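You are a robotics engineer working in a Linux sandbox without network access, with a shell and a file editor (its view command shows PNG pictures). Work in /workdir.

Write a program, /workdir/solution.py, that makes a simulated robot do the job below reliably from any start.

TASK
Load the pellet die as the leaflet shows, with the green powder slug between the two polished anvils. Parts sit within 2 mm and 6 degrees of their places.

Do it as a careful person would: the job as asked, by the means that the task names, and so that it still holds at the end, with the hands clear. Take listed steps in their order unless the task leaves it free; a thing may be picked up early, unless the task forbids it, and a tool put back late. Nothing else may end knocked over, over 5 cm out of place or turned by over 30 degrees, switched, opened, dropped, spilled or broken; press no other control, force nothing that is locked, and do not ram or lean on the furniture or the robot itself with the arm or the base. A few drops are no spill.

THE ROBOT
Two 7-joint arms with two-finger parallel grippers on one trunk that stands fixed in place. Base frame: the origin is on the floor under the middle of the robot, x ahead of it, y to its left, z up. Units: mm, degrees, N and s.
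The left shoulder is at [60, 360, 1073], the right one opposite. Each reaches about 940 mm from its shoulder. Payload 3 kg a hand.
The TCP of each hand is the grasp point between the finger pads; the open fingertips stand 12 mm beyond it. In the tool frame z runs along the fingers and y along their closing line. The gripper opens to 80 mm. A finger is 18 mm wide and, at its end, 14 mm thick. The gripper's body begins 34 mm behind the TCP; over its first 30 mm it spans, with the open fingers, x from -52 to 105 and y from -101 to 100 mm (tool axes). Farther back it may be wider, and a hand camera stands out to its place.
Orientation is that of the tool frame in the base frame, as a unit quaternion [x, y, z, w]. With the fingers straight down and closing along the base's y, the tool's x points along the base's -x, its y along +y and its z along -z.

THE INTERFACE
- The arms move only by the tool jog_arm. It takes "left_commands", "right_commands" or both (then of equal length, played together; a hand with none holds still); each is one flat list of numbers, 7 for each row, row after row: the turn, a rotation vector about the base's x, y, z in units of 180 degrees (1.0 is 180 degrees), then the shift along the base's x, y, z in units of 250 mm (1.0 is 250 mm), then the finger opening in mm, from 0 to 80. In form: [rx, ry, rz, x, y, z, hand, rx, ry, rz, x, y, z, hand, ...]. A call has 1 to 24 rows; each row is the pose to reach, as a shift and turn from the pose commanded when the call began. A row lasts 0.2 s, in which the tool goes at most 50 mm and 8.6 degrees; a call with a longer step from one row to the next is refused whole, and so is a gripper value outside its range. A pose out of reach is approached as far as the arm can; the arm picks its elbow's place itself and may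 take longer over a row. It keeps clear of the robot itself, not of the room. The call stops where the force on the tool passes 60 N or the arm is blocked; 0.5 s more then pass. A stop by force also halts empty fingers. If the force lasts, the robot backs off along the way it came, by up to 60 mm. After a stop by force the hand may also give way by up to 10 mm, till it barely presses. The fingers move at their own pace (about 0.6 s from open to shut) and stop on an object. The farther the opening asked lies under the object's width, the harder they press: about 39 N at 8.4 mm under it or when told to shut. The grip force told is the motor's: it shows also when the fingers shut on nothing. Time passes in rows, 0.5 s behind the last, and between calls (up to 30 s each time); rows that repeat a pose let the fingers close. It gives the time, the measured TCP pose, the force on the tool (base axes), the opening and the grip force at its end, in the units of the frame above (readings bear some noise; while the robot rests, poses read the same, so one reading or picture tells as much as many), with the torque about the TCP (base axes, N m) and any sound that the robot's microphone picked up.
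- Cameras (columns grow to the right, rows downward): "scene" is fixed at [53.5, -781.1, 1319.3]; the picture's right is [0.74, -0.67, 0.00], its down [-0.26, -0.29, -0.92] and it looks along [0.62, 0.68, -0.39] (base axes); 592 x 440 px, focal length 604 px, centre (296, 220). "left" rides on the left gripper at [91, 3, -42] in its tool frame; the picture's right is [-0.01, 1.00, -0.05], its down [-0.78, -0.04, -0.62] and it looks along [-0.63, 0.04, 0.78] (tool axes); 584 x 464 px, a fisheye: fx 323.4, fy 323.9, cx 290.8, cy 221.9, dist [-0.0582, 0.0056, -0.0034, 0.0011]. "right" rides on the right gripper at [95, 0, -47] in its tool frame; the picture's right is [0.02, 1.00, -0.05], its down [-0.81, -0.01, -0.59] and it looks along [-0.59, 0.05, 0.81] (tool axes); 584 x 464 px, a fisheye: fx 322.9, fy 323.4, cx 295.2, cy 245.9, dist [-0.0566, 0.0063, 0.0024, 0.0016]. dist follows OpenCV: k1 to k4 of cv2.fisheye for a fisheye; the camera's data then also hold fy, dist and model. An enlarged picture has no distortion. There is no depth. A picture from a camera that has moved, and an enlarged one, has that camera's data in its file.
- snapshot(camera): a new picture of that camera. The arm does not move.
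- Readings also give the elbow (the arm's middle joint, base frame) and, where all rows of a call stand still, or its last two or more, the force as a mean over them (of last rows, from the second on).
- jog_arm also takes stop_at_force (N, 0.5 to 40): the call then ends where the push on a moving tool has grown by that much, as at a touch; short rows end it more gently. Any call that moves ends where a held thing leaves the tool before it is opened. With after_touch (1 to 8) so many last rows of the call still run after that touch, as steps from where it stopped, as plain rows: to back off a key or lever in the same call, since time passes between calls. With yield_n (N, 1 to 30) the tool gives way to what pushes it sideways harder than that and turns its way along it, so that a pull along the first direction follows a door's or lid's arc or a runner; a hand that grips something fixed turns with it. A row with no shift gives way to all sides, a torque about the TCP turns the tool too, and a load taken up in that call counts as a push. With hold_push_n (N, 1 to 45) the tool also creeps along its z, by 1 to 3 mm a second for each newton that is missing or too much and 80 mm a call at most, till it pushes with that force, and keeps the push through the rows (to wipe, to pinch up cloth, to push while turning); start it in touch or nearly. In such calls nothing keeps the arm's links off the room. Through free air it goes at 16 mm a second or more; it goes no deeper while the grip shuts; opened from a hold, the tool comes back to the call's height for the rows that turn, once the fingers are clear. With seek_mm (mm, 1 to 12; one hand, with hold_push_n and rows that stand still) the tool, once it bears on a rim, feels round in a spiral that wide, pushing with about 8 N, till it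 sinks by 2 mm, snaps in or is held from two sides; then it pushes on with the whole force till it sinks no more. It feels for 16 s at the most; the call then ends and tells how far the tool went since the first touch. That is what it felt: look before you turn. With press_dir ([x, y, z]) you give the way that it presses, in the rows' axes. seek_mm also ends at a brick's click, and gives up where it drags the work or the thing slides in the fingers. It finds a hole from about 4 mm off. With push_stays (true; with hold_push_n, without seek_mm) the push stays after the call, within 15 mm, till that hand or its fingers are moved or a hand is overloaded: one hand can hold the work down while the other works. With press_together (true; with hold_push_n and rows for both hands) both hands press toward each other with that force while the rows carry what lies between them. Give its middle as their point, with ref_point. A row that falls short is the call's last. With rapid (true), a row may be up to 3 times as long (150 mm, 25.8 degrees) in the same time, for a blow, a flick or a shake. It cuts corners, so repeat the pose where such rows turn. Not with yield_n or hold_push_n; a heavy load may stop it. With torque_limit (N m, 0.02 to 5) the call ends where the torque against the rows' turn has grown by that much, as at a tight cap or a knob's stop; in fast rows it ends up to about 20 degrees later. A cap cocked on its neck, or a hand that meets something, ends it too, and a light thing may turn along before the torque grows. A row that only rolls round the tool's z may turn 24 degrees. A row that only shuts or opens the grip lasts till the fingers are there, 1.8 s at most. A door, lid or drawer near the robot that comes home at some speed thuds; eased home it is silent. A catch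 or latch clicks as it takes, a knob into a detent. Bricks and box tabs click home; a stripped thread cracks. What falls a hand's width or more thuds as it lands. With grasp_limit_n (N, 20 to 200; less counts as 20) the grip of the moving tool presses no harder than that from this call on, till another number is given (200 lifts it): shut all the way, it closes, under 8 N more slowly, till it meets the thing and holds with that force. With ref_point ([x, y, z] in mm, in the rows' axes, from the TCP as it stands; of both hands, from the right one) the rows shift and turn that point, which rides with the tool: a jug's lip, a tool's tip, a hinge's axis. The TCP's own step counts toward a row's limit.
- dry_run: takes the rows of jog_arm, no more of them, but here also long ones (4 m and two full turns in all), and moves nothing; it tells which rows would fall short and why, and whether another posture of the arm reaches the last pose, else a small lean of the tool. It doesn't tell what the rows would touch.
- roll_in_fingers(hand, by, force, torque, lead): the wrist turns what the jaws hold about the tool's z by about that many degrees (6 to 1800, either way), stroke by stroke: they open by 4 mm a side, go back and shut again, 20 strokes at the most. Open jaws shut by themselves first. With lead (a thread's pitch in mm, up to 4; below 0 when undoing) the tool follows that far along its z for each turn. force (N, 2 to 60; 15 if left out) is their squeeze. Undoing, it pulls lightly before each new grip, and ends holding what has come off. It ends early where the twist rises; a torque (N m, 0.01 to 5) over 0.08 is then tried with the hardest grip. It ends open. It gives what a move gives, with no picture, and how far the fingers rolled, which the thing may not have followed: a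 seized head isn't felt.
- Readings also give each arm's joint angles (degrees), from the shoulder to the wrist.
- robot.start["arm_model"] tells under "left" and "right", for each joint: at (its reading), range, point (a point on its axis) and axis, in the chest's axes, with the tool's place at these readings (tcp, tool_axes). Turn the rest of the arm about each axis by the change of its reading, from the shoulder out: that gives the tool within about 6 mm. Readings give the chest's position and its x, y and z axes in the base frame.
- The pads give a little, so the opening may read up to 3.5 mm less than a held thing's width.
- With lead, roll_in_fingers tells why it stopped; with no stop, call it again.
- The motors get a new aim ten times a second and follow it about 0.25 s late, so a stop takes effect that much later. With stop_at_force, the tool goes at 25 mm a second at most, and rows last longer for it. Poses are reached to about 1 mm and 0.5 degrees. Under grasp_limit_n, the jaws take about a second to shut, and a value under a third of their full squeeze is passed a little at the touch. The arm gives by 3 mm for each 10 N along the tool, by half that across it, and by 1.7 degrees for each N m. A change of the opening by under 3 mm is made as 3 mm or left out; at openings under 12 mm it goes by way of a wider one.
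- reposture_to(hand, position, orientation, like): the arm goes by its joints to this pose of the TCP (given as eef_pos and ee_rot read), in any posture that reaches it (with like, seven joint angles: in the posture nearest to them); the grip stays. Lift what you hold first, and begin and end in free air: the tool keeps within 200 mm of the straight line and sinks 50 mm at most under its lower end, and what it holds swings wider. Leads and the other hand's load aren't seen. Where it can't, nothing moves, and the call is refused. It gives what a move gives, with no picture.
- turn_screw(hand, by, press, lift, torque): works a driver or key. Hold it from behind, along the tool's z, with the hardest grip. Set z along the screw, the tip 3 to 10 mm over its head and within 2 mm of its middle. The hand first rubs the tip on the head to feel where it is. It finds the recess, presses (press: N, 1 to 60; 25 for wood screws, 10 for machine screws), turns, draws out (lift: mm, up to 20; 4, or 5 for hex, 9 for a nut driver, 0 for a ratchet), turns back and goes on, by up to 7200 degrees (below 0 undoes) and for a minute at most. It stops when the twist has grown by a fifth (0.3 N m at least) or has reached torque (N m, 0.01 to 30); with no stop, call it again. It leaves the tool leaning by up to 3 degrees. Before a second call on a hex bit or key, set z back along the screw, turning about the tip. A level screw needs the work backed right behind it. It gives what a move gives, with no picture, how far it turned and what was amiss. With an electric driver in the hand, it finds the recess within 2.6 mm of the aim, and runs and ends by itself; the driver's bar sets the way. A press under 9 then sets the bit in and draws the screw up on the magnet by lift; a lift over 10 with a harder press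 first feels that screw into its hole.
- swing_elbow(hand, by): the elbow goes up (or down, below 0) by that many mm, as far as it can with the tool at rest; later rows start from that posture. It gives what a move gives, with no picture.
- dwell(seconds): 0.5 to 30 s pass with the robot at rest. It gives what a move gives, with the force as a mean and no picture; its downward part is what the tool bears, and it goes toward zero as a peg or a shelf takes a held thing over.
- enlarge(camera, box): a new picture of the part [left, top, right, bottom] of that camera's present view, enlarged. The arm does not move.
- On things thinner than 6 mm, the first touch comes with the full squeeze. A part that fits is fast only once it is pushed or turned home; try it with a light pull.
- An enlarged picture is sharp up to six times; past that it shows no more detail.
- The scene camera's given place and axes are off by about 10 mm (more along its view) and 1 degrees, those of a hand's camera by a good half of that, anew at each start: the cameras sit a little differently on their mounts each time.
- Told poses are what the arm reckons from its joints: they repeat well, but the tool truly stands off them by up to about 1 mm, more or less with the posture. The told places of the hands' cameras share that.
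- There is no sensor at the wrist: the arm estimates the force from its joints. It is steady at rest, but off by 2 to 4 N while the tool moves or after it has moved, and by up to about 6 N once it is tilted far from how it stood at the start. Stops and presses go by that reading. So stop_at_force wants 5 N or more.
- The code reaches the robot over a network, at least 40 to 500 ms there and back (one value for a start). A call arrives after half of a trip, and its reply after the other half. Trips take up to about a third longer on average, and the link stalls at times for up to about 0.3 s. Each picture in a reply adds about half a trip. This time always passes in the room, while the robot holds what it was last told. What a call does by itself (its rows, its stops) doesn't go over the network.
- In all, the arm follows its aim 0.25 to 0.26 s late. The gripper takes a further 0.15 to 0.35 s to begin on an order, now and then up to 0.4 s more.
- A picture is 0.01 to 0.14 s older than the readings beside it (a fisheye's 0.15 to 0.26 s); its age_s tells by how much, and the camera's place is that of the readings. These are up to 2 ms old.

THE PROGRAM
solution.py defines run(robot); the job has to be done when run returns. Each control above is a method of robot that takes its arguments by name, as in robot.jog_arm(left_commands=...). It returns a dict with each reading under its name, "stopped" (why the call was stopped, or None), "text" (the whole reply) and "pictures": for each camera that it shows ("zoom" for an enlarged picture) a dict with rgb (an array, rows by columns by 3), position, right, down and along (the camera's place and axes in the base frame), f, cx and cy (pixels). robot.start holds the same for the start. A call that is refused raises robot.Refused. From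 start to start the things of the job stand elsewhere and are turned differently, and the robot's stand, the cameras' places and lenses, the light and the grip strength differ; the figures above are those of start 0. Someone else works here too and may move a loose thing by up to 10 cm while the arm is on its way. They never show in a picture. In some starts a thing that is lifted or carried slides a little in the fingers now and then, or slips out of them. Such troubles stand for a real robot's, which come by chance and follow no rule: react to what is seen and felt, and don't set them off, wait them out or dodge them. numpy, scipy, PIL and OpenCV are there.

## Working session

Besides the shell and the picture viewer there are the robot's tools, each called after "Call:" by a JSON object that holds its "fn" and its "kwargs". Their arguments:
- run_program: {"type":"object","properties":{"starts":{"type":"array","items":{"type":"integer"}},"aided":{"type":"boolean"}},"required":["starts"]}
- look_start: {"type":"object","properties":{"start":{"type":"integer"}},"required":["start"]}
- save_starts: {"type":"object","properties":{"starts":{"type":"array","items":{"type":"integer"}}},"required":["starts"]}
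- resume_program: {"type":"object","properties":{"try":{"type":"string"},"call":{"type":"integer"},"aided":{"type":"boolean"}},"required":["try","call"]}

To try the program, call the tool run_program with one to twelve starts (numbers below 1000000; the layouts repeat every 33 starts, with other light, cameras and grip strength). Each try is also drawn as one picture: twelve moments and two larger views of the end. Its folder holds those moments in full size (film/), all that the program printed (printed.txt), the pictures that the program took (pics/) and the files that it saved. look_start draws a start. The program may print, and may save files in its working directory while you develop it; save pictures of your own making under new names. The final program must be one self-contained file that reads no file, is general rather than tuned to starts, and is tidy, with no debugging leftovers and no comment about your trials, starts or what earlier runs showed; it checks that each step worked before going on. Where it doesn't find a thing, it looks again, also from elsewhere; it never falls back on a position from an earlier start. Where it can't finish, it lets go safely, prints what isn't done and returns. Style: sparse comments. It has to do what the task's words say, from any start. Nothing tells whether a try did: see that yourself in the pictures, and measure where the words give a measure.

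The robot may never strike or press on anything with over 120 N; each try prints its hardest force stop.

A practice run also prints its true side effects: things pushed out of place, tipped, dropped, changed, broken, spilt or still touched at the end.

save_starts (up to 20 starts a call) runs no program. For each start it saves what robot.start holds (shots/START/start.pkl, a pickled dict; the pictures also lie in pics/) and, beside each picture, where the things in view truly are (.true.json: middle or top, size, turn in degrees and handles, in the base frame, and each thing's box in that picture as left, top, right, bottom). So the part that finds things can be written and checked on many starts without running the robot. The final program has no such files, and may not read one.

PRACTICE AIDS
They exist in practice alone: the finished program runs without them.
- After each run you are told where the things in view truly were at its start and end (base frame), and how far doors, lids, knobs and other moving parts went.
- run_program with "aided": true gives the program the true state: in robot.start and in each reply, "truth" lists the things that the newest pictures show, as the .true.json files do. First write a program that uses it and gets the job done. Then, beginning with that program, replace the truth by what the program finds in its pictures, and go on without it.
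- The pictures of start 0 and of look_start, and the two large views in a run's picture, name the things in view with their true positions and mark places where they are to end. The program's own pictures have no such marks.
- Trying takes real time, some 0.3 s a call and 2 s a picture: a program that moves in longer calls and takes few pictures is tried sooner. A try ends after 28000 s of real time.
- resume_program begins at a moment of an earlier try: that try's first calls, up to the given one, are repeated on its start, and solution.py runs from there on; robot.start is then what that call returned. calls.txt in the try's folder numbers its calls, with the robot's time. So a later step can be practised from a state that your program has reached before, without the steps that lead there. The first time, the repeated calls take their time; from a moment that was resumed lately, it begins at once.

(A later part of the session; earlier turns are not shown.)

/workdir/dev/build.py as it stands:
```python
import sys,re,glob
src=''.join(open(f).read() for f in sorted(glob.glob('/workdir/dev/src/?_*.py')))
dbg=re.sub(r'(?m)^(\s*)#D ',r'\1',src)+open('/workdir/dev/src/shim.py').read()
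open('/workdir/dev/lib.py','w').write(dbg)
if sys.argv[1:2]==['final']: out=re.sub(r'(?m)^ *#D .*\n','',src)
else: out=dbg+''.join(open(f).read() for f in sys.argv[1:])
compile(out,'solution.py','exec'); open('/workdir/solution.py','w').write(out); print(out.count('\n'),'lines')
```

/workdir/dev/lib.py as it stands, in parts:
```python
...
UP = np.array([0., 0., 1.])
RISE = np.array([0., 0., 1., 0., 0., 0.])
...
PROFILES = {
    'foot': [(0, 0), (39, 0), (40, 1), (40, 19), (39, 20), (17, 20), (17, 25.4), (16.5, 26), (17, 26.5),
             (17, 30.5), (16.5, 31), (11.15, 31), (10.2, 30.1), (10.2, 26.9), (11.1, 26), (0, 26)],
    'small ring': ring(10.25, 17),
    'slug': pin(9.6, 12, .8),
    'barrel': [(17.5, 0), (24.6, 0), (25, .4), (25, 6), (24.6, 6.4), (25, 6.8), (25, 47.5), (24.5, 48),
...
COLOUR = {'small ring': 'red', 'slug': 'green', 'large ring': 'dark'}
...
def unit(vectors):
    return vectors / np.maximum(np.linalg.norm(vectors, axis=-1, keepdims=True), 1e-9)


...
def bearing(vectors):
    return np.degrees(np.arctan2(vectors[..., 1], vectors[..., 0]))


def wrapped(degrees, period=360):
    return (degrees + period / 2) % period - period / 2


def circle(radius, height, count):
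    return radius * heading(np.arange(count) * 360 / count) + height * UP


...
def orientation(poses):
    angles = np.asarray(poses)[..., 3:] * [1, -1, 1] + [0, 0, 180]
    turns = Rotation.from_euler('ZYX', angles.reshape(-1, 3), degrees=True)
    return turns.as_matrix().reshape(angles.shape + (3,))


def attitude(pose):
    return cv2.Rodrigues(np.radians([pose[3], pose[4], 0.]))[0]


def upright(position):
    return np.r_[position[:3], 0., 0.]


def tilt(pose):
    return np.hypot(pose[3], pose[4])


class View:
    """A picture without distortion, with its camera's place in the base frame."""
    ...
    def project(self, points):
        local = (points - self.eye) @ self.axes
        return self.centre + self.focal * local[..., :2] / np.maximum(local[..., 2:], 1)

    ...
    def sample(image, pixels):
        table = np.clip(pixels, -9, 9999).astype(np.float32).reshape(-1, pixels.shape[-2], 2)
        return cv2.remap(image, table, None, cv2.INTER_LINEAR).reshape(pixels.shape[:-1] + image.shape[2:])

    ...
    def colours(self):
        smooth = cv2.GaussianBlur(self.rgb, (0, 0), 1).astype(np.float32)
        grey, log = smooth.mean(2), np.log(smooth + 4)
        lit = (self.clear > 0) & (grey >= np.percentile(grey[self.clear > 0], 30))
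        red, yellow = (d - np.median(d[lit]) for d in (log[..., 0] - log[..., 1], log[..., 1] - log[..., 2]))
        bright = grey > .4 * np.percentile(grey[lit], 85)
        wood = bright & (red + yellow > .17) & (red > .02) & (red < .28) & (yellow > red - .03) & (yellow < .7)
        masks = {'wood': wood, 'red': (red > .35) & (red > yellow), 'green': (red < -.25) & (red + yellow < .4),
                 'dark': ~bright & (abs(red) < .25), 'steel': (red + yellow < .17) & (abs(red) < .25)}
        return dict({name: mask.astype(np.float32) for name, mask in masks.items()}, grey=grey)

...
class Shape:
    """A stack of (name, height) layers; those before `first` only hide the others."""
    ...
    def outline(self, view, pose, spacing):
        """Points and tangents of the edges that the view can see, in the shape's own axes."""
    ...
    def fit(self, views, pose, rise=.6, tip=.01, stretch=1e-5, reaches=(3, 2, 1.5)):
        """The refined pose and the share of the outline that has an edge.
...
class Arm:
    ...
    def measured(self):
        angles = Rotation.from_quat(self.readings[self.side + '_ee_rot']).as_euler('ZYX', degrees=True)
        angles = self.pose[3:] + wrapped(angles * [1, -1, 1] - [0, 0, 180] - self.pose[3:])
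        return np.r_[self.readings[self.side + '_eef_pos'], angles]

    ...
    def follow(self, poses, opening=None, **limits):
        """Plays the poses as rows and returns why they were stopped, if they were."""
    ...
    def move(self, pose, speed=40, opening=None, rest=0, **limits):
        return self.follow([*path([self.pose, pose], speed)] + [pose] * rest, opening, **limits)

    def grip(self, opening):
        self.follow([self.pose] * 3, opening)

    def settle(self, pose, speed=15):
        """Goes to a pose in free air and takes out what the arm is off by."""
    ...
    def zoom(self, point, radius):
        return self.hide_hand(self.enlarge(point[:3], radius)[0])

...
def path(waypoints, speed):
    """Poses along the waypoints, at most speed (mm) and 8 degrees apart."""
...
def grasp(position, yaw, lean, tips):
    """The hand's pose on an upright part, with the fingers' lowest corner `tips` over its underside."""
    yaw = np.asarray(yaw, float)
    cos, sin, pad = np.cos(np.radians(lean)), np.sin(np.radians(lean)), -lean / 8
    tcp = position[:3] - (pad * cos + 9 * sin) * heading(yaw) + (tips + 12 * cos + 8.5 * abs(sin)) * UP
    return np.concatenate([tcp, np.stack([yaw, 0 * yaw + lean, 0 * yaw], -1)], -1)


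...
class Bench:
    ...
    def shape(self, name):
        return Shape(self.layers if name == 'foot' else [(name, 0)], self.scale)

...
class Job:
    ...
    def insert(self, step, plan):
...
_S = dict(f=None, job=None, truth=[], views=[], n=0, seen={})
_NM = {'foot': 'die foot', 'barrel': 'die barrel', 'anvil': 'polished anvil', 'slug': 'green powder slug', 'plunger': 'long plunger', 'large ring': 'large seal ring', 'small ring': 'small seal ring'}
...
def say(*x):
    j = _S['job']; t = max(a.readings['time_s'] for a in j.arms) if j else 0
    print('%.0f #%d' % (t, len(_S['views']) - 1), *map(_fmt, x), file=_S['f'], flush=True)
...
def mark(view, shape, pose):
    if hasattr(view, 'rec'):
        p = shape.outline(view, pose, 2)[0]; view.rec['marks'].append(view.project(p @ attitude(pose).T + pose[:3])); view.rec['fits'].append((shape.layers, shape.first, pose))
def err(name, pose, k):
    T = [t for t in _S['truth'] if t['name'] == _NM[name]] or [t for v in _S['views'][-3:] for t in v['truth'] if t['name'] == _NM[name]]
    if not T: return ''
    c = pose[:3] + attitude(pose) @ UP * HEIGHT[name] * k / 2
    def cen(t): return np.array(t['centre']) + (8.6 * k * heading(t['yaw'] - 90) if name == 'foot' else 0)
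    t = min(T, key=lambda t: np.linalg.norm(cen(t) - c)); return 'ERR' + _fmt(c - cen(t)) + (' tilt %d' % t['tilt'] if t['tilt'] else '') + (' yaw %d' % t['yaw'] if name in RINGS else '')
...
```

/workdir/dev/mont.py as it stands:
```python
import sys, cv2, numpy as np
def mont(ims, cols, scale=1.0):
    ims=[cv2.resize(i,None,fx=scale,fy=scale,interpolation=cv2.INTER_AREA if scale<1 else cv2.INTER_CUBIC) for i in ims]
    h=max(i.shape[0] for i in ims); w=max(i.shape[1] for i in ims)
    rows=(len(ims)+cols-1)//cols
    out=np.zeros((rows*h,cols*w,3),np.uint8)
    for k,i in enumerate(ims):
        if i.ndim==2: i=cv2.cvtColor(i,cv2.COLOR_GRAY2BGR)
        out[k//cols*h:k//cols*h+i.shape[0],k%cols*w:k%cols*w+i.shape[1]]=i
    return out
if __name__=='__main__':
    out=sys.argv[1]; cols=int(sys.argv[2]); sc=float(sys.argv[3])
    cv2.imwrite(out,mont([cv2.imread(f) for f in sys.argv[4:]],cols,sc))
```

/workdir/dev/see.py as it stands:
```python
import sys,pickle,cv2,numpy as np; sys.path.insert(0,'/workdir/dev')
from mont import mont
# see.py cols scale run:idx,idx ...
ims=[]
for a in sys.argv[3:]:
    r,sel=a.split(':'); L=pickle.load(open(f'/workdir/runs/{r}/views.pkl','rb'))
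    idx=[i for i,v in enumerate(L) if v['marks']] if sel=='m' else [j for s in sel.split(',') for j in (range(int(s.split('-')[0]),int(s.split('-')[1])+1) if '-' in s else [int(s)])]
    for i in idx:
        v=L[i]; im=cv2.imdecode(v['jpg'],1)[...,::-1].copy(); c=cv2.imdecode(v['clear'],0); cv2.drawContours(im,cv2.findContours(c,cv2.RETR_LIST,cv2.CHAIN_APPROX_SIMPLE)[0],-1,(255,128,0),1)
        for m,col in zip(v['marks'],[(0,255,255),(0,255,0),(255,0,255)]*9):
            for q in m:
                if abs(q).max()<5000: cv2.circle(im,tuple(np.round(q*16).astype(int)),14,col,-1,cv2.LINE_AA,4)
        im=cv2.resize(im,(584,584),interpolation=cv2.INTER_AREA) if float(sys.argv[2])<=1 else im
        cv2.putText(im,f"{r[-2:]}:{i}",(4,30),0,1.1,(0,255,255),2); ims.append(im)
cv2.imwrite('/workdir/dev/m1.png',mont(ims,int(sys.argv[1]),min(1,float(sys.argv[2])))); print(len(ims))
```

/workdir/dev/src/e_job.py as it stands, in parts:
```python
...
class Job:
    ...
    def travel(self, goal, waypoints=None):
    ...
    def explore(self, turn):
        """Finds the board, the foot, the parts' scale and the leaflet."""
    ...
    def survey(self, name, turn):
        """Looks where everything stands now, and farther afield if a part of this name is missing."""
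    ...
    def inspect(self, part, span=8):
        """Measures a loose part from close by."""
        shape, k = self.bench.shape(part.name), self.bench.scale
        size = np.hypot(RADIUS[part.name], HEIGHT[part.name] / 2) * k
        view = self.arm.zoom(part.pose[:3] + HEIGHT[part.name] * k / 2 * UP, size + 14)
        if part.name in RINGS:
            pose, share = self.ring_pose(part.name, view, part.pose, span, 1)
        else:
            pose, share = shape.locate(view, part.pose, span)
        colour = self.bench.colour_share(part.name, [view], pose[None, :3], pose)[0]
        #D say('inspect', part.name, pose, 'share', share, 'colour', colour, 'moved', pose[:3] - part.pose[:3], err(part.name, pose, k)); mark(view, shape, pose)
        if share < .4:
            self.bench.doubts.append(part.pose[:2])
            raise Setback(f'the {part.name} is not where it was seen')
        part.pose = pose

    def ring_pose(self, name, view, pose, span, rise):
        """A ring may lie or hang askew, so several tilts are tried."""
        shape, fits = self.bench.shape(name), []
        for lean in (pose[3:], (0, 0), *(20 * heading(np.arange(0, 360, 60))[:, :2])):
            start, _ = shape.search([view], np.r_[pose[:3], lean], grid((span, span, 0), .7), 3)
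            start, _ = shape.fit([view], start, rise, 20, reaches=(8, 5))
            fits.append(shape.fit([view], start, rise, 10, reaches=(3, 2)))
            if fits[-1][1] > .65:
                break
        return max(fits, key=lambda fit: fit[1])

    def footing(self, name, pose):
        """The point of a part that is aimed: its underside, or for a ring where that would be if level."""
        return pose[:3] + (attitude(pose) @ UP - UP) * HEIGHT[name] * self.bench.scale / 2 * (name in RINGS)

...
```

```bash
cd /workdir && grep -n -o -E ".{60}(grasp_limit|lim=).{60}" dev/exp*.py | cut -c1-220; grep -l grasp_limit runs/0[01]*/calls.txt; ls runs | head -40 | tr '\n' ' '; for f in 3 4 5 6 7; do echo; echo == exp$f; sed -n 7,30p dev/exp$f.py | cut -c1-190 | head -14; done
```

```text
003_start0 004_start0 005_start0 006_start0 007_start0 008_start0 009_start0 010_start0 011_start0 012_start0 013_start0 014_start1 014_start2 014_start21 014_start3 014_start4 014_start9 015_start3 016_start3 017_start9 018_start9 019_start0 019_start25 019_start4 019_start7 020_start9 021_start0 021_start21 021_start29 021_start9 022_start9 023_start9 024_start1 024_start9 025_start0 025_start1 025_start2 025_start5 026_start12 026_start13 
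== exp3
    h='left'; k=.95; e=np.array([-4.18,2.9,-15.13,.04,.4,-.46]); zb=858.9
    b.mount[h]=(b.mount[h][0]+b.mount[h][1]@e[:3],b.mount[h][1]@Rot.from_rotvec(e[3:],degrees=True).as_matrix())
    cmd=b.p(h).copy()
    def rows(P,g=None,tw=None,**kw):
        nonlocal cmd
        if g is not None: b.grip[h]=g
        R=[]
        for i,p in enumerate(P): R+=[0,0,0 if tw is None else tw[i]/180]+list((np.array(p)-cmd)/250)+[b.grip[h]]
        r=b.upd(robot.jog_arm(left_commands=[float(x) for x in R],**kw)); cmd=np.array(P[-1],float)
        if r['stopped']: cmd=b.p(h); print('STOP',r['stopped'])
        return r
    def line(p,n,hold=0,**kw): return rows([cmd+(np.array(p)-cmd)*min(i,n)/n for i in range(1,n+1+hold)],**kw)
    b.move('right',[350,-450,1200])
    line([660,200,960],8); print('err',b.p(h)-cmd)

== exp4
    h='left'; k=.95; e=np.array([-4.18,2.9,-15.13,.04,.4,-.46]); zb=858.9
    b.mount[h]=(b.mount[h][0]+b.mount[h][1]@e[:3],b.mount[h][1]@Rot.from_rotvec(e[3:],degrees=True).as_matrix())
    b.move('right',[350,-450,1200]); a=Arm(b,h)
    a.go([660,200,960])
    def tr(n): return [(t['name'][:9],t['centre'],t['tilt'],t.get('yaw')) for nn in (NM[n],'die parts board') for t in b.truth(nn)]
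    C={}
    def attempt(n,tip,dx,g,amp,rate,R=orient(180,0)):
        if n not in C: C[n]=np.array(b.truth(NM[n],robot.start)[0]['centre']); C[n][2]=zb+8*k
        c=C[n]; r=max(r for r,z in SH[n][0])*k; off=UP*(12+tip)+R[:,0]*dx
        a.go(c+off+UP*12,R,hold=1,g=round(2*r+8))
        v=View(b.zoom(h,c+UP*2,r*1.3,'top')).set(e); c,sc=locate(v,SH[n],k,c,3); C[n]=c; t0=tr(n)
        a.go(c+off,step=5,hold=1); er=b.p(h)-c-off
        a.go(g=g,hold=3); w1=a.wf(); p0=a.p.copy(); m=c+UP*2.4; poses=[]
        for j in range(int(4/rate)):

== exp5
    h='left'; k=.95; e=np.array([-4.18,2.9,-15.13,.04,.4,-.46]); zb=858.9
    b.mount[h]=(b.mount[h][0]+b.mount[h][1]@e[:3],b.mount[h][1]@Rot.from_rotvec(e[3:],degrees=True).as_matrix())
    a=Arm(b,h); o=Arm(b,'right')
    a.go([660,262,1000],orient(90)); o.go([600,-100,1100],orient(270)); r=o.go([685,120,1000],g=0); r=o.go([685,120,zb+20]); print(r['text'][:200]); b.st('right')
    o.go([685,120,zb+12-10],step=2,hold=2); b.st('right')
    def tr(n): return [(t['name'][:9],t['centre'],t['tilt'],t.get('yaw')) for nn in (NM[n],'die parts board') for t in b.truth(nn)]
    C={}
    def attempt(n,tip,dx,g,R=orient(90,0)):
        if n not in C: C[n]=np.array(b.truth(NM[n],robot.start)[0]['centre']); C[n][2]=zb+8*k
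        c=C[n]; r=max(r for r,z in SH[n][0])*k; off=UP*(12+tip)+R[:,0]*dx
        a.go(c+off+UP*12,R,hold=1,g=round(2*r+8))
        v=View(b.zoom(h,c+UP*2,r*1.3,'top')).set(e); c,sc=locate(v,SH[n],k,c,3); C[n]=c; t0=tr(n)
        a.go(c+off,step=5,hold=1); er=b.p(h)-c-off
        a.go(g=g,hold=3); w1=a.wf(); out=[]

== exp6
    h='left'; a=Arm(b,h); o=Arm(b,'right'); o.go([350,-450,1200])
    T=lambda n:b.truth(n,robot.start)[0]
    k=np.mean([T('long plunger')['size'][2]/50,T('die barrel')['size'][2]/48,T('die barrel')['size'][0]/50,T(NM['large'])['size'][0]/48,T(NM['small'])['size'][0]/34])
    C={n:np.array(T(NM[n])['centre']) for n in('large','small')}; m=C['large']*.45+C['small']*.55
    a.go(np.r_[m[:2],1000],g=0); a.go(m+UP*10); a.go(m-UP*4,step=.7,stop_at_force=6); zb=b.p(h)[2]-12; a.go(m+UP*40)
    print('k',k,'zb',zb,[C[n][2]-zb for n in C])
    def tr(n): return [(t['centre'],t['tilt'],t.get('yaw')) for nn in (NM[n],'die parts board') for t in b.truth(nn)]
    def attempt(n,tip,dx,g,R=orient(180,0)):
        c=C[n].copy(); c[2]=zb+8*k; r=max(r for r,z in SH[n][0])*k; off=UP*(12+tip)+R[:,0]*dx
        a.go(c+off+UP*12,R,hold=1,g=round(2*r+8))
        a.go(c+off,step=5,hold=1); er=b.p(h)-c-off
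        a.go(g=g,hold=3); w1=a.wf(); z0=b.p(h)[2]
        a.go(c+off+UP*4,step=.5); w2=a.wf()
        a.go(c+off+UP*7,step=1,hold=1)

== exp7
    h='left'; a=Arm(b,h); o=Arm(b,'right'); o.go([350,-450,1200])
    T=lambda n:b.truth(n,robot.start)[0]
    k=np.mean([T('long plunger')['size'][2]/50,T('die barrel')['size'][2]/48,T('die barrel')['size'][0]/50,T(NM['large'])['size'][0]/48,T(NM['small'])['size'][0]/34])
    C={n:np.array(T(NM[n])['centre']) for n in('large','small')}
    def tr(n): return [(t['centre'],t['tilt'],t.get('yaw')) for nn in (NM[n],'die parts board') for t in b.truth(nn)]
    def attempt(n,tip,dx,g,R=orient(180,0)):
        c=C[n]-UP*2.5*k; r=max(r for r,z in SH[n][0])*k; off=UP*(12+tip)+R[:,0]*dx
        a.go(c+off+UP*62,R,g=round(2*r+8)); a.go(c+off+UP*12,R,hold=1)
        a.go(c+off,step=5,hold=1); er=b.p(h)-c-off
        a.go(g=g,hold=3); out=[a.wf()[:2]]; b.upd(robot.dwell(seconds=3)); out.append(a.wf()[:2])
        for z in (1,2,3,5,8):
            a.go(c+off+UP*z,step=1,hold=1); b.zoom(h,c+UP*3,r*1.4,n); t=tr(n); out.append((z,*a.wf()[:2],t[0][0][2]-float(C[n][2]),t[0][1]))
        up=t[0][0][2]-C[n][2]
        print(n,'OD %.1f'%(2*r),'tip',tip,'g',g,er,'|',out)
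```

```bash
cd /workdir && for f in 4 5 6 7 8; do echo == exp$f; tail -5 dev/exp$f.py | cut -c1-170; done; for r in 009 010 011; do echo == $r; cut -c1-330 runs/${r}_start0/printed.txt | head -8; done
```

```text
== exp4
        b.zoom(h,c+UP*4,r*1.4,'rel'); t1=tr(n); out=[]
        for z in (7,6,5,4,3): a.go(c+UP*(12+z),step=1,hold=2); out.append((round(b.p(h)[2]-12-c[2],1),b.last['left_mean force'][2]))
        a.go(c+UP*24,step=5); print('     released',t1,np.array(out).T.tolist())
    for dx,g,amp,rate in ((0,44,3,.2),(0,43,3,.2),(0,42,3,.2),(0,44,5,.3),(5,43,3,.2),(0,45,3,.2)): attempt('large',1.0,dx,g,amp,rate)
    for dx,g,amp,rate in ((0,31,3,.2),(0,30,3,.2),(0,29,4,.2)): attempt('small',1.0,dx,g,amp,rate)
== exp5
        b.zoom(h,c+UP*4,r*1.4,'rel'); t1=tr(n); out=[]
        for z in range(9,-5,-1): a.go(c+UP*(12+z),step=1,hold=2); out.append((round(b.p(h)[2]-12-c[2],1),b.last['left_mean force'][2]))
        a.go(c+UP*24,step=5); print('     released',t1); print(np.array(out).T)
    for dx,g in ((0,43),(0,40),(0,37)): attempt('large',1.2,dx,g)
    for dx,g in ((0,30),(0,27)): attempt('small',1.2,dx,g)
== exp6
        if ok: b.snap(h,n); print('   after',tr(n)[0][0][2]-C[n][2],tr(n))
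        return ok
    for n,D in (('large',48),('small',34)):
        for d in range(0,-3,-1):
            if attempt(n,1.2,0,round(D*k+.3)+d): break
== exp7
        print(n,'OD %.1f'%(2*r),'tip',tip,'g',g,er,'|',out)
        if up>2: a.go(a.p-UP*(up-1),step=1,hold=1)
        a.go(g=round(2*r+8),hold=3); a.go(c+UP*74,R,step=15); b.snap(h,n); C[n][:2]=tr(n)[0][0][:2]
    for tip,g in ((1,49),(-2,49),(-2,47),(-5.8,49)): attempt('large',tip,0,g)
    for tip,g in ((1,34),(-2,34),(-5.8,34)): attempt('small',tip,0,g,orient(90))
== exp8
        else: print(n,'tip',tip,'g',g,'yaw',yaw,'|',w,file=f,flush=True); a.go(g=round(2*r+8),hold=3)
    a.go(C['large']+UP*100)
    for tip in (1,-4):
        for step in (1,5,14):
            for g,yaw in ((50,180),(50,188),(49,188),(49,193),(48,195),(47,195)): attempt('large',tip,g,step,yaw)
== 009
large at [662.93 261.97 866.5 ] 0.4266409266409266
down t 10.5 [663.6, 262.1, 879.0] F [0.9, -1.7, 1.7] w 54.1 ff 0.1 q [5.7, 25.5, 3.6, 113.8, -2.4, 40.8, 10.7]
48 48.0 0.2 [663.5, 262.1, 879.0] [0.92, -1.64, 1.72]
47 47.0 0.7 [663.4, 262.2, 878.9] [0.46, -1.28, 1.73]
46 46.1 0.2 [663.3, 262.5, 878.9] [0.71, -0.6, 1.59]
45 44.5 37.0 [662.4, 262.2, 879.0] [0.31, -0.7, 1.69]
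44 45.4 4.9 [662.4, 262.2, 879.0] [0.32, -1.0, 1.75]
43 45.1 7.7 [662.4, 262.2, 879.0] [0.34, -1.01, 1.74]
== 010
large tip 1.2 dx 0 g 45 slow 0 | 45.4 2.2 -> 45.1 0.2 [([662.0, 262.0, 869.0], 0)]  5 [-0.3, -0.4, -0.7] None
large tip 1.2 dx 5 g 45 slow 0 | 45.4 1.6 -> 45.1 0.0 [([662.0, 262.0, 869.0], 0)]  5 [0.9, 0.1, 0.9] None
large tip 1.2 dx 11 g 45 slow 0 | 45.1 0.0 -> 45.1 0.0 [([662.0, 262.0, 869.0], 0)]  5 [-0.0, 1.0, -0.3] None
large tip 1.2 dx 12 g 45 slow 0 | 45.1 0.1 -> 45.1 0.3 [([662.0, 262.0, 869.0], 0)]  5 [0.8, 0.2, 0.0] None
large tip 1.2 dx 12.6 g 45 slow 0 | 45.1 0.1 -> 45.1 0.1 [([662.0, 262.0, 869.0], 0)]  4 [0.0, 0.2, 0.2] None
large tip 1.2 dx 0 g 45 slow 1 | 45.4 2.5 -> 45.1 0.1 [([662.0, 262.0, 869.0], 0)]  5 [0.1, 0.8, 0.0] None
large tip 1.2 dx 5 g 45 slow 1 | 45.4 1.8 -> 45.1 0.0 [([662.0, 262.0, 869.0], 0)]  5 [-0.3, -0.4, -0.9] None
large tip 1.2 dx 0 g 44 slow 1 | 45.4 4.9 -> 45.4 5.4 [([662.0, 261.0, 877.0], 3)] UP 1 [0.1, 0.3, 0.2] None
== 011
err [-0.2 -0.4 -0.1]
[[ 0.3  0.6  0.9  1.2  1.5  1.8  1.5  1.2  0.9  0.6  0.3  0.  -0.3 -0.6  0. ]
 [-0.1  0.5  1.1  1.1  1.1  1.1  1.1  1.1  1.1  1.1  0.4 -0.3 -0.3 -0.3 -0.3]
 [-0.2  0.8 -0.2 -0.2 -0.2 -0.2 -0.2 -0.2 -0.2 -0.2  0.7 -0.1  0.   0.  -0.1]
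 [-0.1 -0.1 -0.2 -0.1 -0.1 -0.1 -0.1 -0.1 -0.1 -0.1  0.1  0.  -0.1 -0.1 -0.1]]
[[ 0.3  0.6  0.9  1.2  1.5  1.8  1.5  1.2  0.9  0.6  0.3  0.  -0.3 -0.6  0. ]
 [-0.3  0.6  0.6 -0.4 -0.4 -0.4 -0.4 -0.4 -0.4  0.5  0.5  0.   0.   0.   0. ]
 [ 0.   0.6  0.6  1.1  1.   1.1  1.   1.1  1.1  0.6  0.6 -0.1 -0.1 -0.1 -0.1]
```

```bash
cd /workdir && cat > dev/x1.py <<'E'

def T(job, name):
    r = job.robot.snapshot(camera=job.arm.side); job.arm.readings.update(r)
    t = [t for t in r['truth'] if t['name'] == _NM[name]]
    return (np.array(t[0]['centre']), t[0]['tilt'], t[0]['size']) if t else (np.zeros(3), -1, [])
def experiment(job):
    job.explore(0); job.survey('large ring', 0); b = job.bench; k = b.scale; arm = job.arm
    part, = [p for p in b.parts if p.name == 'large ring']; W = 48 * k; yaw = 160
    arm.opening = round(W + 10); job.travel(grasp(part.pose, yaw, 0, 26)); job.inspect(part); z0 = part.pose[2]
    for tips, ask, lim, speed in ((-4, 0, 20, 1), (-4, 0, 20, 12), (-4, W - 5, 20, 1), (-4, W - 5, 20, 12), (-4, W - 12, 200, 12), (-4, 0, 200, 12), (.6, 0, 20, 12), (.6, 0, 200, 1)):
        c = T(job, 'large ring')[0]; hold = grasp(np.r_[c[:2], z0], yaw, 0, tips)
        arm.settle(hold + 14 * RISE); arm.move(hold, 4, rest=1, stop_at_force=9)
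        arm.follow([hold] * 6, ask, grasp_limit_n=lim); out = [(arm.width, arm.squeeze)]
        arm.follow([arm.pose] * 6); out.append((arm.width, arm.squeeze)); arm.zoom(c, 40)
        for z in ((1, 2, 4, 12, 12) if speed == 1 else (12, 12)):
            arm.move(hold + z * RISE, speed, rest=1); t = T(job, 'large ring'); out.append((z, arm.width, arm.squeeze, t[0][2] - z0 - 2.5, t[1]))
        arm.zoom(c + 8 * UP, 40); say('X', tips, ask, lim, speed, out, t[2])
        up = t[0][2] - z0 - 2.5
        if up > 2: arm.move(arm.pose - (up - 1) * RISE, 2, rest=1, stop_at_force=8)
        arm.grip(W + 12); arm.move(hold + 30 * RISE, 8)
E
python3 dev/build.py dev/x1.py
```

```text
1326 lines
```

Call:
{"fn": "run_program", "kwargs": {"starts": [9], "aided": true}}

```text
start 9: the program ran to its end; ended at 170 s after 171 calls; force stops 0; side effects: none; picture: runs/027_start9/film.png
truly, at the start (base frame, mm): die foot middle [621.0, -174.0, 868.0], turned 130.0 degrees; large seal ring middle [652.0, 180.0, 873.0], turned 174.0 degrees; polished anvil middle [618.0, 32.0, 870.0], turned -126.0 degrees; die barrel middle [717.0, 155.0, 887.0], turned -137.0 degrees; green powder slug middle [705.0, 49.0, 868.0], turned 14.0 degrees; polished anvil middle [637.0, -25.0, 870.0], turned 162.0 degrees; long plunger middle [717.0, -24.0, 888.0], turned 69.0 degrees; small seal ring middle [642.0, 103.0, 873.0], turned -4.0 degrees; die parts board middle [682.0, 70.0, 863.0], turned -97.0 degrees; die leaflet middle [669.0, -470.0, 984.0], turned -95.0 degrees; chalk suspension tube middle [850.0, -326.0, 904.0], turned -96.0 degrees; chalk suspension tube middle [841.0, -401.0, 904.0], turned -96.0 degrees
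truly, at the end (base frame, mm): die foot middle [621.0, -174.0, 868.0], turned 130.0 degrees; large seal ring middle [692.0, 268.0, 872.0], turned 170.0 degrees; polished anvil middle [623.0, 104.0, 870.0], turned -135.0 degrees; die barrel middle [740.0, 211.0, 887.0], turned -147.0 degrees; green powder slug middle [713.0, 112.0, 868.0], turned 4.0 degrees; polished anvil middle [633.0, 43.0, 870.0], turned 153.0 degrees; long plunger middle [714.0, 32.0, 888.0], turned 58.0 degrees; small seal ring middle [662.0, 181.0, 873.0], turned -15.0 degrees; die parts board middle [695.0, 140.0, 863.0], turned -108.0 degrees; balance power switch middle [934.0, 152.0, 900.0], turned to -7.0 degrees (shut -7.0, open 7.0); balance tare button middle [920.0, 17.0, 900.0], slid to -0.0 (shut 0.0, open 3.0); main bench first top drawer middle [780.0, -46.0, 679.0], slid to 0.0 (shut 0.0, open 370.0); balance middle [1025.0, 73.0, 887.0], turned -96.0 degrees; die leaflet middle [669.0, -470.0, 984.0], turned -95.0 degrees; glass rod middle [836.0, -138.0, 855.0], turned -96.0 degrees; balance pan middle [1065.0, 68.0, 934.0], slid to 0.0 (shut -1.0, open 6.0)
truly, parts that move: balance tare button slides from 0 (shut) to 3 (open) mm: -0 at the start, -0 to -0 on the way, -0 at the end; balance power switch turns from -7 (shut) to 7 (open) degrees: -7 at the start, -7 to -7 on the way, -7 at the end; hot plate stirrer heat dial turns from 0 (shut) to 240 (open) degrees: 82.9 at the start, 82.9 to 82.9 on the way, 82.9 at the end; hot plate stirrer power switch turns from -7 (shut) to 7 (open) degrees: -7 at the start, -7 to -7 on the way, -7 at the end; hot plate stirrer speed dial turns from 0 (shut) to 240 (open) degrees: 178.1 at the start, 178.1 to 178.1 on the way, 178.1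 at the end; main bench first top drawer slides from 0 (shut) to 370 (open) mm: 0 at the start, 0 to 0 on the way, 0 at the end; balance pan slides from -1 (shut) to 6 (open) mm: 0 at the start, 0 to 0 on the way, 0 at the end
```

```bash
cd /workdir && grep -E " X |STOP|Error" runs/027_start9/out.txt | sed -e 's/stopped in row//' | cut -c1-250; tail -2 runs/027_start9/out.txt | cut -c1-200;  python3 dev/see.py 6 0.45 027_start9:13-28
```

```text
57 #13 STOP  3 (left hand): the held thing left the tool; the comman [652.6 179.7 882.6 160.0 -0.0 0.1] aim [652.0 180.0 881.8 160.0 0.0 0.0] [-1.300 -0.700 2.80] 30.00 14.60
61 #14 X -4 0 20 1 [[47.40 18.10] [47.40 18.40] [1 47.40 17.70 1.732 0] [2 46.00 24.30 2.73 2] [4 30.00 14.60 4.73 1] [12 30.00 19.10 9.73 2] [12 30.00 18.70 9.73 2]] [50.00 50.00 5.00]
74 #15 STOP  2 (left hand): the held thing left the tool; the comman [652.9 180.6 889.3 160.0 -0.1 -0.0] aim [653.0 180.0 889.8 160.0 0.0 0.0] [1.300 -0.400 1.100] 18.80 0.000
75 #16 X -4 0 20 12 [[47.40 18.80] [47.40 19.30] [12 18.80 0.000 0.732 23] [12 7.60 19.90 0.732 21]] [50.00 50.00 5.00]
81 #16 STOP  4 (left hand): the force on the tool changed by as much [658.8 198.1 886.6 160.0 -0.1 0.1] aim [659.0 198.0 877.8 160.0 0.0 0.0] [0.500 -0.700 3.40] 61.60 0.000
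93 #18 X -4 44.64 20 1 [[44.60 2.50] [44.60 2.40] [1 44.60 2.10 -0.268 20] [2 44.20 1.300 -0.268 20] [4 44.20 1.800 -0.268 20] [12 43.80 0.200 -0.268 20] [12 43.80 0.000 -0.268 20]] [50.00 50.00 5.00]
98 #18 STOP  4 (left hand): the force on the tool changed by as much [663.5 203.2 886.6 160.1 0.2 0.2] aim [663.0 203.0 877.8 160.0 0.0 0.0] [0.600 0.100 0.800] 61.60 0.000
104 #20 X -4 44.64 20 12 [[44.60 1.400] [44.40 1.300] [12 43.80 0.100 -0.268 21] [12 43.80 0.100 -0.268 21]] [50.00 50.00 5.00]
112 #20 STOP  5 (left hand): the force on the tool changed by as much [665.6 209.4 886.6 159.7 -0.1 0.1] aim [666.0 210.0 877.8 160.0 0.0 0.0] [0.100 -0.600 2.20] 62.00 0.000
118 #22 X -4 37.64 200 12 [[38.40 0.500] [38.40 1.300] [12 37.80 0.000 -0.268 21] [12 37.80 0.000 -0.268 21]] [50.00 50.00 5.00]
124 #22 STOP  4 (left hand): the force on the tool changed by as much [672.6 219.6 886.8 159.9 -0.1 -0.1] aim [672.0 219.0 877.8 160.0 0.0 0.0] [0.100 0.700 0.200] 61.60 0.000
130 #24 X -4 0 200 12 [[7.40 24.40] [7.40 23.80] [12 7.20 23.90 7.73 1] [12 7.20 24.00 8.73 1]] [50.00 50.00 5.00]
131 #24 STOP  5 (left hand): the force on the tool changed by as much [671.7 218.5 886.6 160.2 0.2 -0.2] aim [672.0 219.0 882.0 160.0 0.0 0.0] [0.100 -0.300 0.200] 7.20 23.60
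144 #26 X 0.600 0 20 12 [[30.40 18.80] [30.40 19.40] [12 30.40 18.80 11.73 22] [12 30.40 19.50 10.73 22]] [50.00 50.00 5.00]
164 #28 X 0.600 0 200 1 [[30.40 23.90] [30.40 23.60] [1 30.40 23.50 -0.268 21] [2 30.40 24.00 0.732 21] [4 30.40 24.20 2.73 21] [12 30.40 24.50 11.73 22] [12 30.40 24.30 11.73 22]] [50.00 50.00 5.00]
164 #28 X 0.600 0 200 1 [[30.40 23.90] [30.40 23.60] [1 30.40 23.50 -0.268 21] [2 30.40 24.00 0.732 21] [4 30.40 24.20 2.73 21] [12 30.40 24.50 11.73 22] [12 30.40 24.30 11.73 22]] [50.00 50.00 5.00]
170 #28 cpu 11.38
16
```

View /workdir/dev/m1.png

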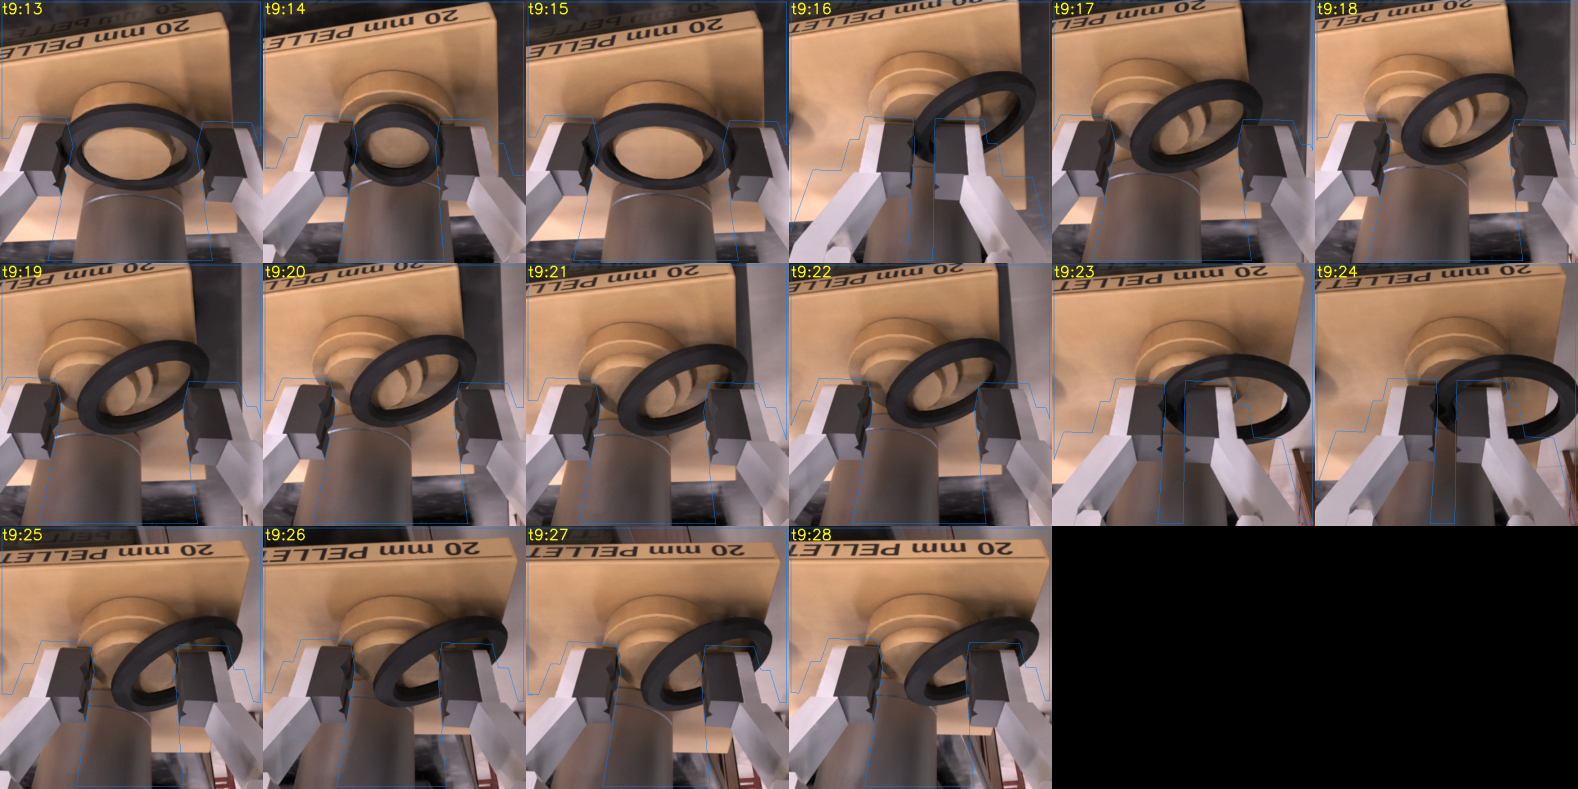

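```bash
cd /workdir && cat >> dev/src/b_vision.py <<'E'
def silhouette_scores(view, name, scale, poses, margin):
    """How well a ring at each pose fills its outline with its colour and differs from what is around it."""
    profile = np.array(PROFILES[name]) * scale
    turns = Rotation.from_rotvec(np.c_[poses[:, 3:], 0 * poses[:, 0]], degrees=True).as_matrix()
    eyes = (view.eye - poses[:, None, :3]) @ turns
    radial = np.tile(circle(1, 0, 30), (2, 1))
    toward = np.broadcast_arrays((eyes * radial).sum(-1) - profile[:, 0].mean(), eyes[..., 2] - profile[:, 1].mean())
    normals = unit(np.stack([toward[1], -toward[0]], -1)) * np.repeat([1, -1], 30)[:, None]
    rim = profile[(normals @ profile.T).argmax(-1)]
    inner, outer = (view.project((p[..., :1] * radial + p[..., 1:] * UP) @ turns.swapaxes(1, 2) + poses[:, None, :3])
                    for p in (rim - margin * normals, rim + margin * normals))
    step = np.linalg.norm(view.sample(view.colours['log'], inner) - view.sample(view.colours['log'], outer), axis=-1)
    colour = view.sample(view.colours[COLOUR[name]], inner) * (1 - .5 * view.sample(view.colours[COLOUR[name]], outer))
    seen = view.sample(view.clear, inner) * view.sample(view.clear, outer)
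    return (seen * colour * step / (step + .2)).sum(1) / np.maximum(seen.sum(1), 40)


def find_ring(view, name, scale, pose, span, rise, tip):
    """A ring's pose within these distances and this tilt of the given one, and its score from 0 to 1."""
    chance = np.random.default_rng(0)
    ray = unit(pose[:3] - view.eye)
    basis = np.eye(5)
    basis[2, :3] = ray / ray[2]
    bounds = np.array([span, span, rise, tip, tip])
    offsets = chance.uniform(-1, 1, (5000, 5)) * bounds
    for margin in (3, 2.5, 2, 1.6, 1.3, 1, .8, .6, .5, .4, .3, .3):
        scores = silhouette_scores(view, name, scale, pose + offsets @ basis, margin)
        best = offsets[np.argsort(scores - .001 * np.hypot(*offsets[:, 3:].T))[-40:]]
        mixes = best[chance.integers(40, size=(3, 500))]
        jitter = chance.normal(0, .15 * margin, (500, 5)) * [1, 1, 2, 4, 4]
        offsets = np.clip(mixes[0] + .5 * (mixes[1] - mixes[2]) + jitter, -bounds, bounds)
    pose = pose + best[-10:].mean(0) @ basis
    return pose, silhouette_scores(view, name, scale, pose[None], .7)[0]


E
python3 - <<'E'
p='/workdir/dev/src/b_vision.py'; s=open(p).read()
s=s.replace("for name, mask in masks.items()}, grey=grey)","for name, mask in masks.items()}, grey=grey, log=log)")
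open(p,'w').write(s)
E
python3 dev/build.py; cat > dev/off.py <<'E'
import sys,pickle,time; sys.path.insert(0,'/workdir/dev')
from lib import *
import lib
from mont import mont
def load(run): return pickle.load(open(f'/workdir/runs/{run}/views.pkl','rb'))
def mk(v):
    w=View(cv2.imdecode(v['jpg'],1),v['eye'],v['axes'],v['focal'],v['centre']); w.clear=cv2.imdecode(v['clear'],0); lib._S['truth']=v['truth']; return w
def draw(w,pts,label=''):
    im=w.rgb[...,::-1].copy()
    for m,col in zip(pts,[(0,255,255),(0,255,0),(255,0,255)]*9):
        for q in m:
            if abs(q).max()<5000: cv2.circle(im,tuple(np.round(q*16).astype(int)),14,col,-1,cv2.LINE_AA,4)
    im=cv2.resize(im,(584,584),interpolation=cv2.INTER_AREA); cv2.putText(im,label,(4,30),0,1.1,(0,255,255),2); return im
def outl(w,shape,pose): return w.project(shape.outline(w,pose,2)[0]@attitude(pose).T+pose[:3])
def save(ims,cols,sc): cv2.imwrite('/workdir/dev/m1.png',mont(ims,cols,sc))
E
cat > dev/t9.py <<'E'
from off import *
ims=[]
for run,idx in (('026_start12',(24,28,37,38,39)),('026_start21',(12,15,19,24,37,43)),('026_start6',(15,29,30,56)),('026_start14',(12,13)),('026_start13',(19,))):
    V=load(run)
    for i in idx:
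        v=V[i]; w=mk(v); name='large ring'; p0=upright(v['fits'][0][2]); t=time.time()
        p,sc=find_ring(w,name,v['k'],p0,12,10,35); t=time.time()-t
        sh=Shape([(name,0)],v['k']); p2,share=sh.fit([w],p,3,10,reaches=(2.5,2))
        print(run,i,'%.2f %.1fs'%(sc,t),'tilt %.0f'%tilt(p),err(name,p,v['k']),'| fit %.2f tilt %.0f'%(share,tilt(p2)),err(name,p2,v['k'])[:20]); ims.append(draw(w,[outl(w,sh,p)],f'{run[-2:]}:{i}'))
save(ims,6,.4)
E
cd dev && python3 t9.py
```

```text
1341 lines
026_start12 24 0.74 0.2s tilt 22 ERR[-0.4 -0.2 -1.1] tilt 21 yaw -176 | fit 0.81 tilt 21 ERR[-0.4 -0.3 -0.8] 
026_start12 28 0.73 0.2s tilt 21 ERR[-0.7 -0.2 -0.8] tilt 21 yaw -176 | fit 0.82 tilt 21 ERR[-0.7 -0.2 -0.7] 
026_start12 37 0.74 0.2s tilt 21 ERR[-0.6 -0.1 -0.6] tilt 21 yaw -176 | fit 0.83 tilt 21 ERR[-0.5 -0.2 -0.5] 
026_start12 38 0.86 0.2s tilt 21 ERR[-0.1 0.5 0.3] tilt 21 yaw 174 | fit 0.84 tilt 21 ERR[0.1 0.4 0.2] til
026_start12 39 0.67 0.2s tilt 21 ERR[-0.4 0.8 -0.7] tilt 21 yaw 148 | fit 0.90 tilt 21 ERR[-0.3 0.4 -0.8] t
026_start21 12 0.80 0.2s tilt 7 ERR[0.3 -0.2 -0.6] tilt 6 yaw 8 | fit 0.88 tilt 6 ERR[0.0 -0.3 -0.3] t
026_start21 15 0.63 0.2s tilt 17 ERR[0.1 -0.1 -0.5] tilt 17 yaw 14 | fit 0.85 tilt 17 ERR[-0.3 0.0 -0.2] t
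026_start21 19 0.69 0.2s tilt 17 ERR[-0.1 -0.0 -0.5] tilt 17 yaw 14 | fit 0.88 tilt 17 ERR[-0.3 -0.0 -0.2] 
026_start21 24 0.66 0.2s tilt 17 ERR[0.2 -0.2 -0.3] tilt 17 yaw 16 | fit 0.90 tilt 16 ERR[0.1 -0.4 -0.2] t
026_start21 37 0.49 0.2s tilt 15 ERR[12.8 -5.8 -5.5] tilt 16 yaw 18 | fit 0.36 tilt 15 ERR[12.7 -5.8 -5.3] 
026_start21 43 0.69 0.2s tilt 17 ERR[-0.1 -0.2 -1.0] tilt 17 yaw 18 | fit 0.86 tilt 17 ERR[-0.1 -0.5 -1.0] 
026_start6 15 0.50 0.2s tilt 20 ERR[9.2 -29.5 -2.4] tilt 3 yaw 154 | fit 0.52 tilt 19 ERR[7.7 -29.1 -1.6] 
026_start6 29 0.74 0.2s tilt 3 ERR[-0.3 -0.6 -1.0] tilt 3 yaw 166 | fit 0.83 tilt 3 ERR[-0.5 -0.3 -0.8] 
026_start6 30 0.40 0.2s tilt 19 ERR[15.5 -295.4 53.6] tilt 3 yaw 167 | fit 0.47 tilt 18 ERR[15.9 -294.3 54.1
026_start6 56 0.72 0.2s tilt 16 ERR[-0.1 0.2 -0.3] tilt 17 yaw 172 | fit 0.87 tilt 17 ERR[-0.6 0.6 -0.0] t
026_start14 12 0.79 0.2s tilt 0 ERR[-0.2 0.2 -0.5] yaw -18 | fit 0.85 tilt 0 ERR[-0.3 0.2 -0.8] y
026_start14 13 0.83 0.2s tilt 4 ERR[-0.4 1.0 -1.4] tilt 4 yaw -16 | fit 0.86 tilt 4 ERR[-0.5 1.0 -1.3] t
026_start13 19 0.70 0.2s tilt 0 ERR[-0.7 -0.8 -0.8] yaw -153 | fit 0.83 tilt 0 ERR[-0.7 -0.9 -0.7] 
```

```bash
cd /workdir && python3 - <<'E'
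p='/workdir/dev/src/e_job.py'; s=open(p).read()
a=s.index("    def ring_pose("); b=s.index("    def footing(")
s=s[:a]+'''    def ring_pose(self, name, view, pose, span, rise, tip=36):
        rough, _ = find_ring(view, name, self.bench.scale, upright(pose), span, rise, tip)
        return self.bench.shape(name).fit([view], rough, 3, 10, reaches=(2.5, 2))

'''+s[b:]
s=s.replace("self.ring_pose(part.name, view, part.pose, span, 1)","self.ring_pose(part.name, view, part.pose, span + 6, 10)")
open(p,'w').write(s)
E
cat > dev/x2.py <<'E'

def T(job, name):
    t = [t for t in job.arm.readings['truth'] if t['name'] == _NM[name]]
    return (np.array(t[0]['centre']), t[0]['tilt']) if t else (np.zeros(3), -1)
def look(job, part):
    v = job.arm.zoom(part.pose[:3], 55); t = T(job, part.name)
    part.pose, sh = job.ring_pose(part.name, v, t[0] - 2.5 * UP, 4, 4); mark(v, job.bench.shape(part.name), part.pose); return t
def experiment(job):
    job.explore(0); job.survey('large ring', 0); b = job.bench; k = b.scale; arm = job.arm
    part, = [p for p in b.parts if p.name == 'large ring']; W = 48 * k; yaw = 160
    arm.opening = round(W + 10); job.travel(grasp(part.pose, yaw, 0, 26)); job.inspect(part); home = part.pose.copy()
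    for tips, speed in ((.6, .5), (-1, .5), (.6, 1), (-1, 1), (.6, .25), (-1, .25)):
        if tilt(part.pose) > 8: yaw = 170 + wrapped(bearing(part.pose[3:]) + 90 - 170, 180)
        c = job.footing(part.name, part.pose); hold = grasp(c, yaw, 0, tips); t0 = tilt(part.pose)
        arm.settle(hold + 30 * RISE); arm.settle(hold + 10 * RISE); arm.move(hold, 4, rest=1, stop_at_force=9)
        arm.follow([arm.pose] * 7, 0, grasp_limit_n=20); out = [(arm.width, arm.squeeze)]
        why = arm.move(hold + 8 * RISE, speed); out.append((bool(why), arm.measured()[2] - hold[2], arm.width, arm.squeeze))
        arm.follow([arm.pose] * 3); out.append((arm.width, arm.squeeze))
        arm.move(hold + 16 * RISE, 2, rest=1); arm.zoom(c + 14 * UP, 42); t = T(job, part.name)
        rel = (t[0] - 2.5 * k * UP - c - 16 * UP) @ orientation(hold) * [1, 1, -1]
        say('X', tips, speed, 'tilt %d' % t0, out, (arm.width, arm.squeeze), 'rel', rel, t[1])
        if rel[2] > -7:
            arm.move(grasp(home, yaw, 0, tips) + (5 - min(rel[2], 0)) * RISE, 2, rest=1, stop_at_force=8)
            arm.grip(W + 2)
        arm.grip(W + 12); arm.move(hold + 30 * RISE, 8); t = look(job, part); say('   X after', part.pose - upright(home), t[1])
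E
python3 dev/build.py dev/x2.py
```

```text
1359 lines
```

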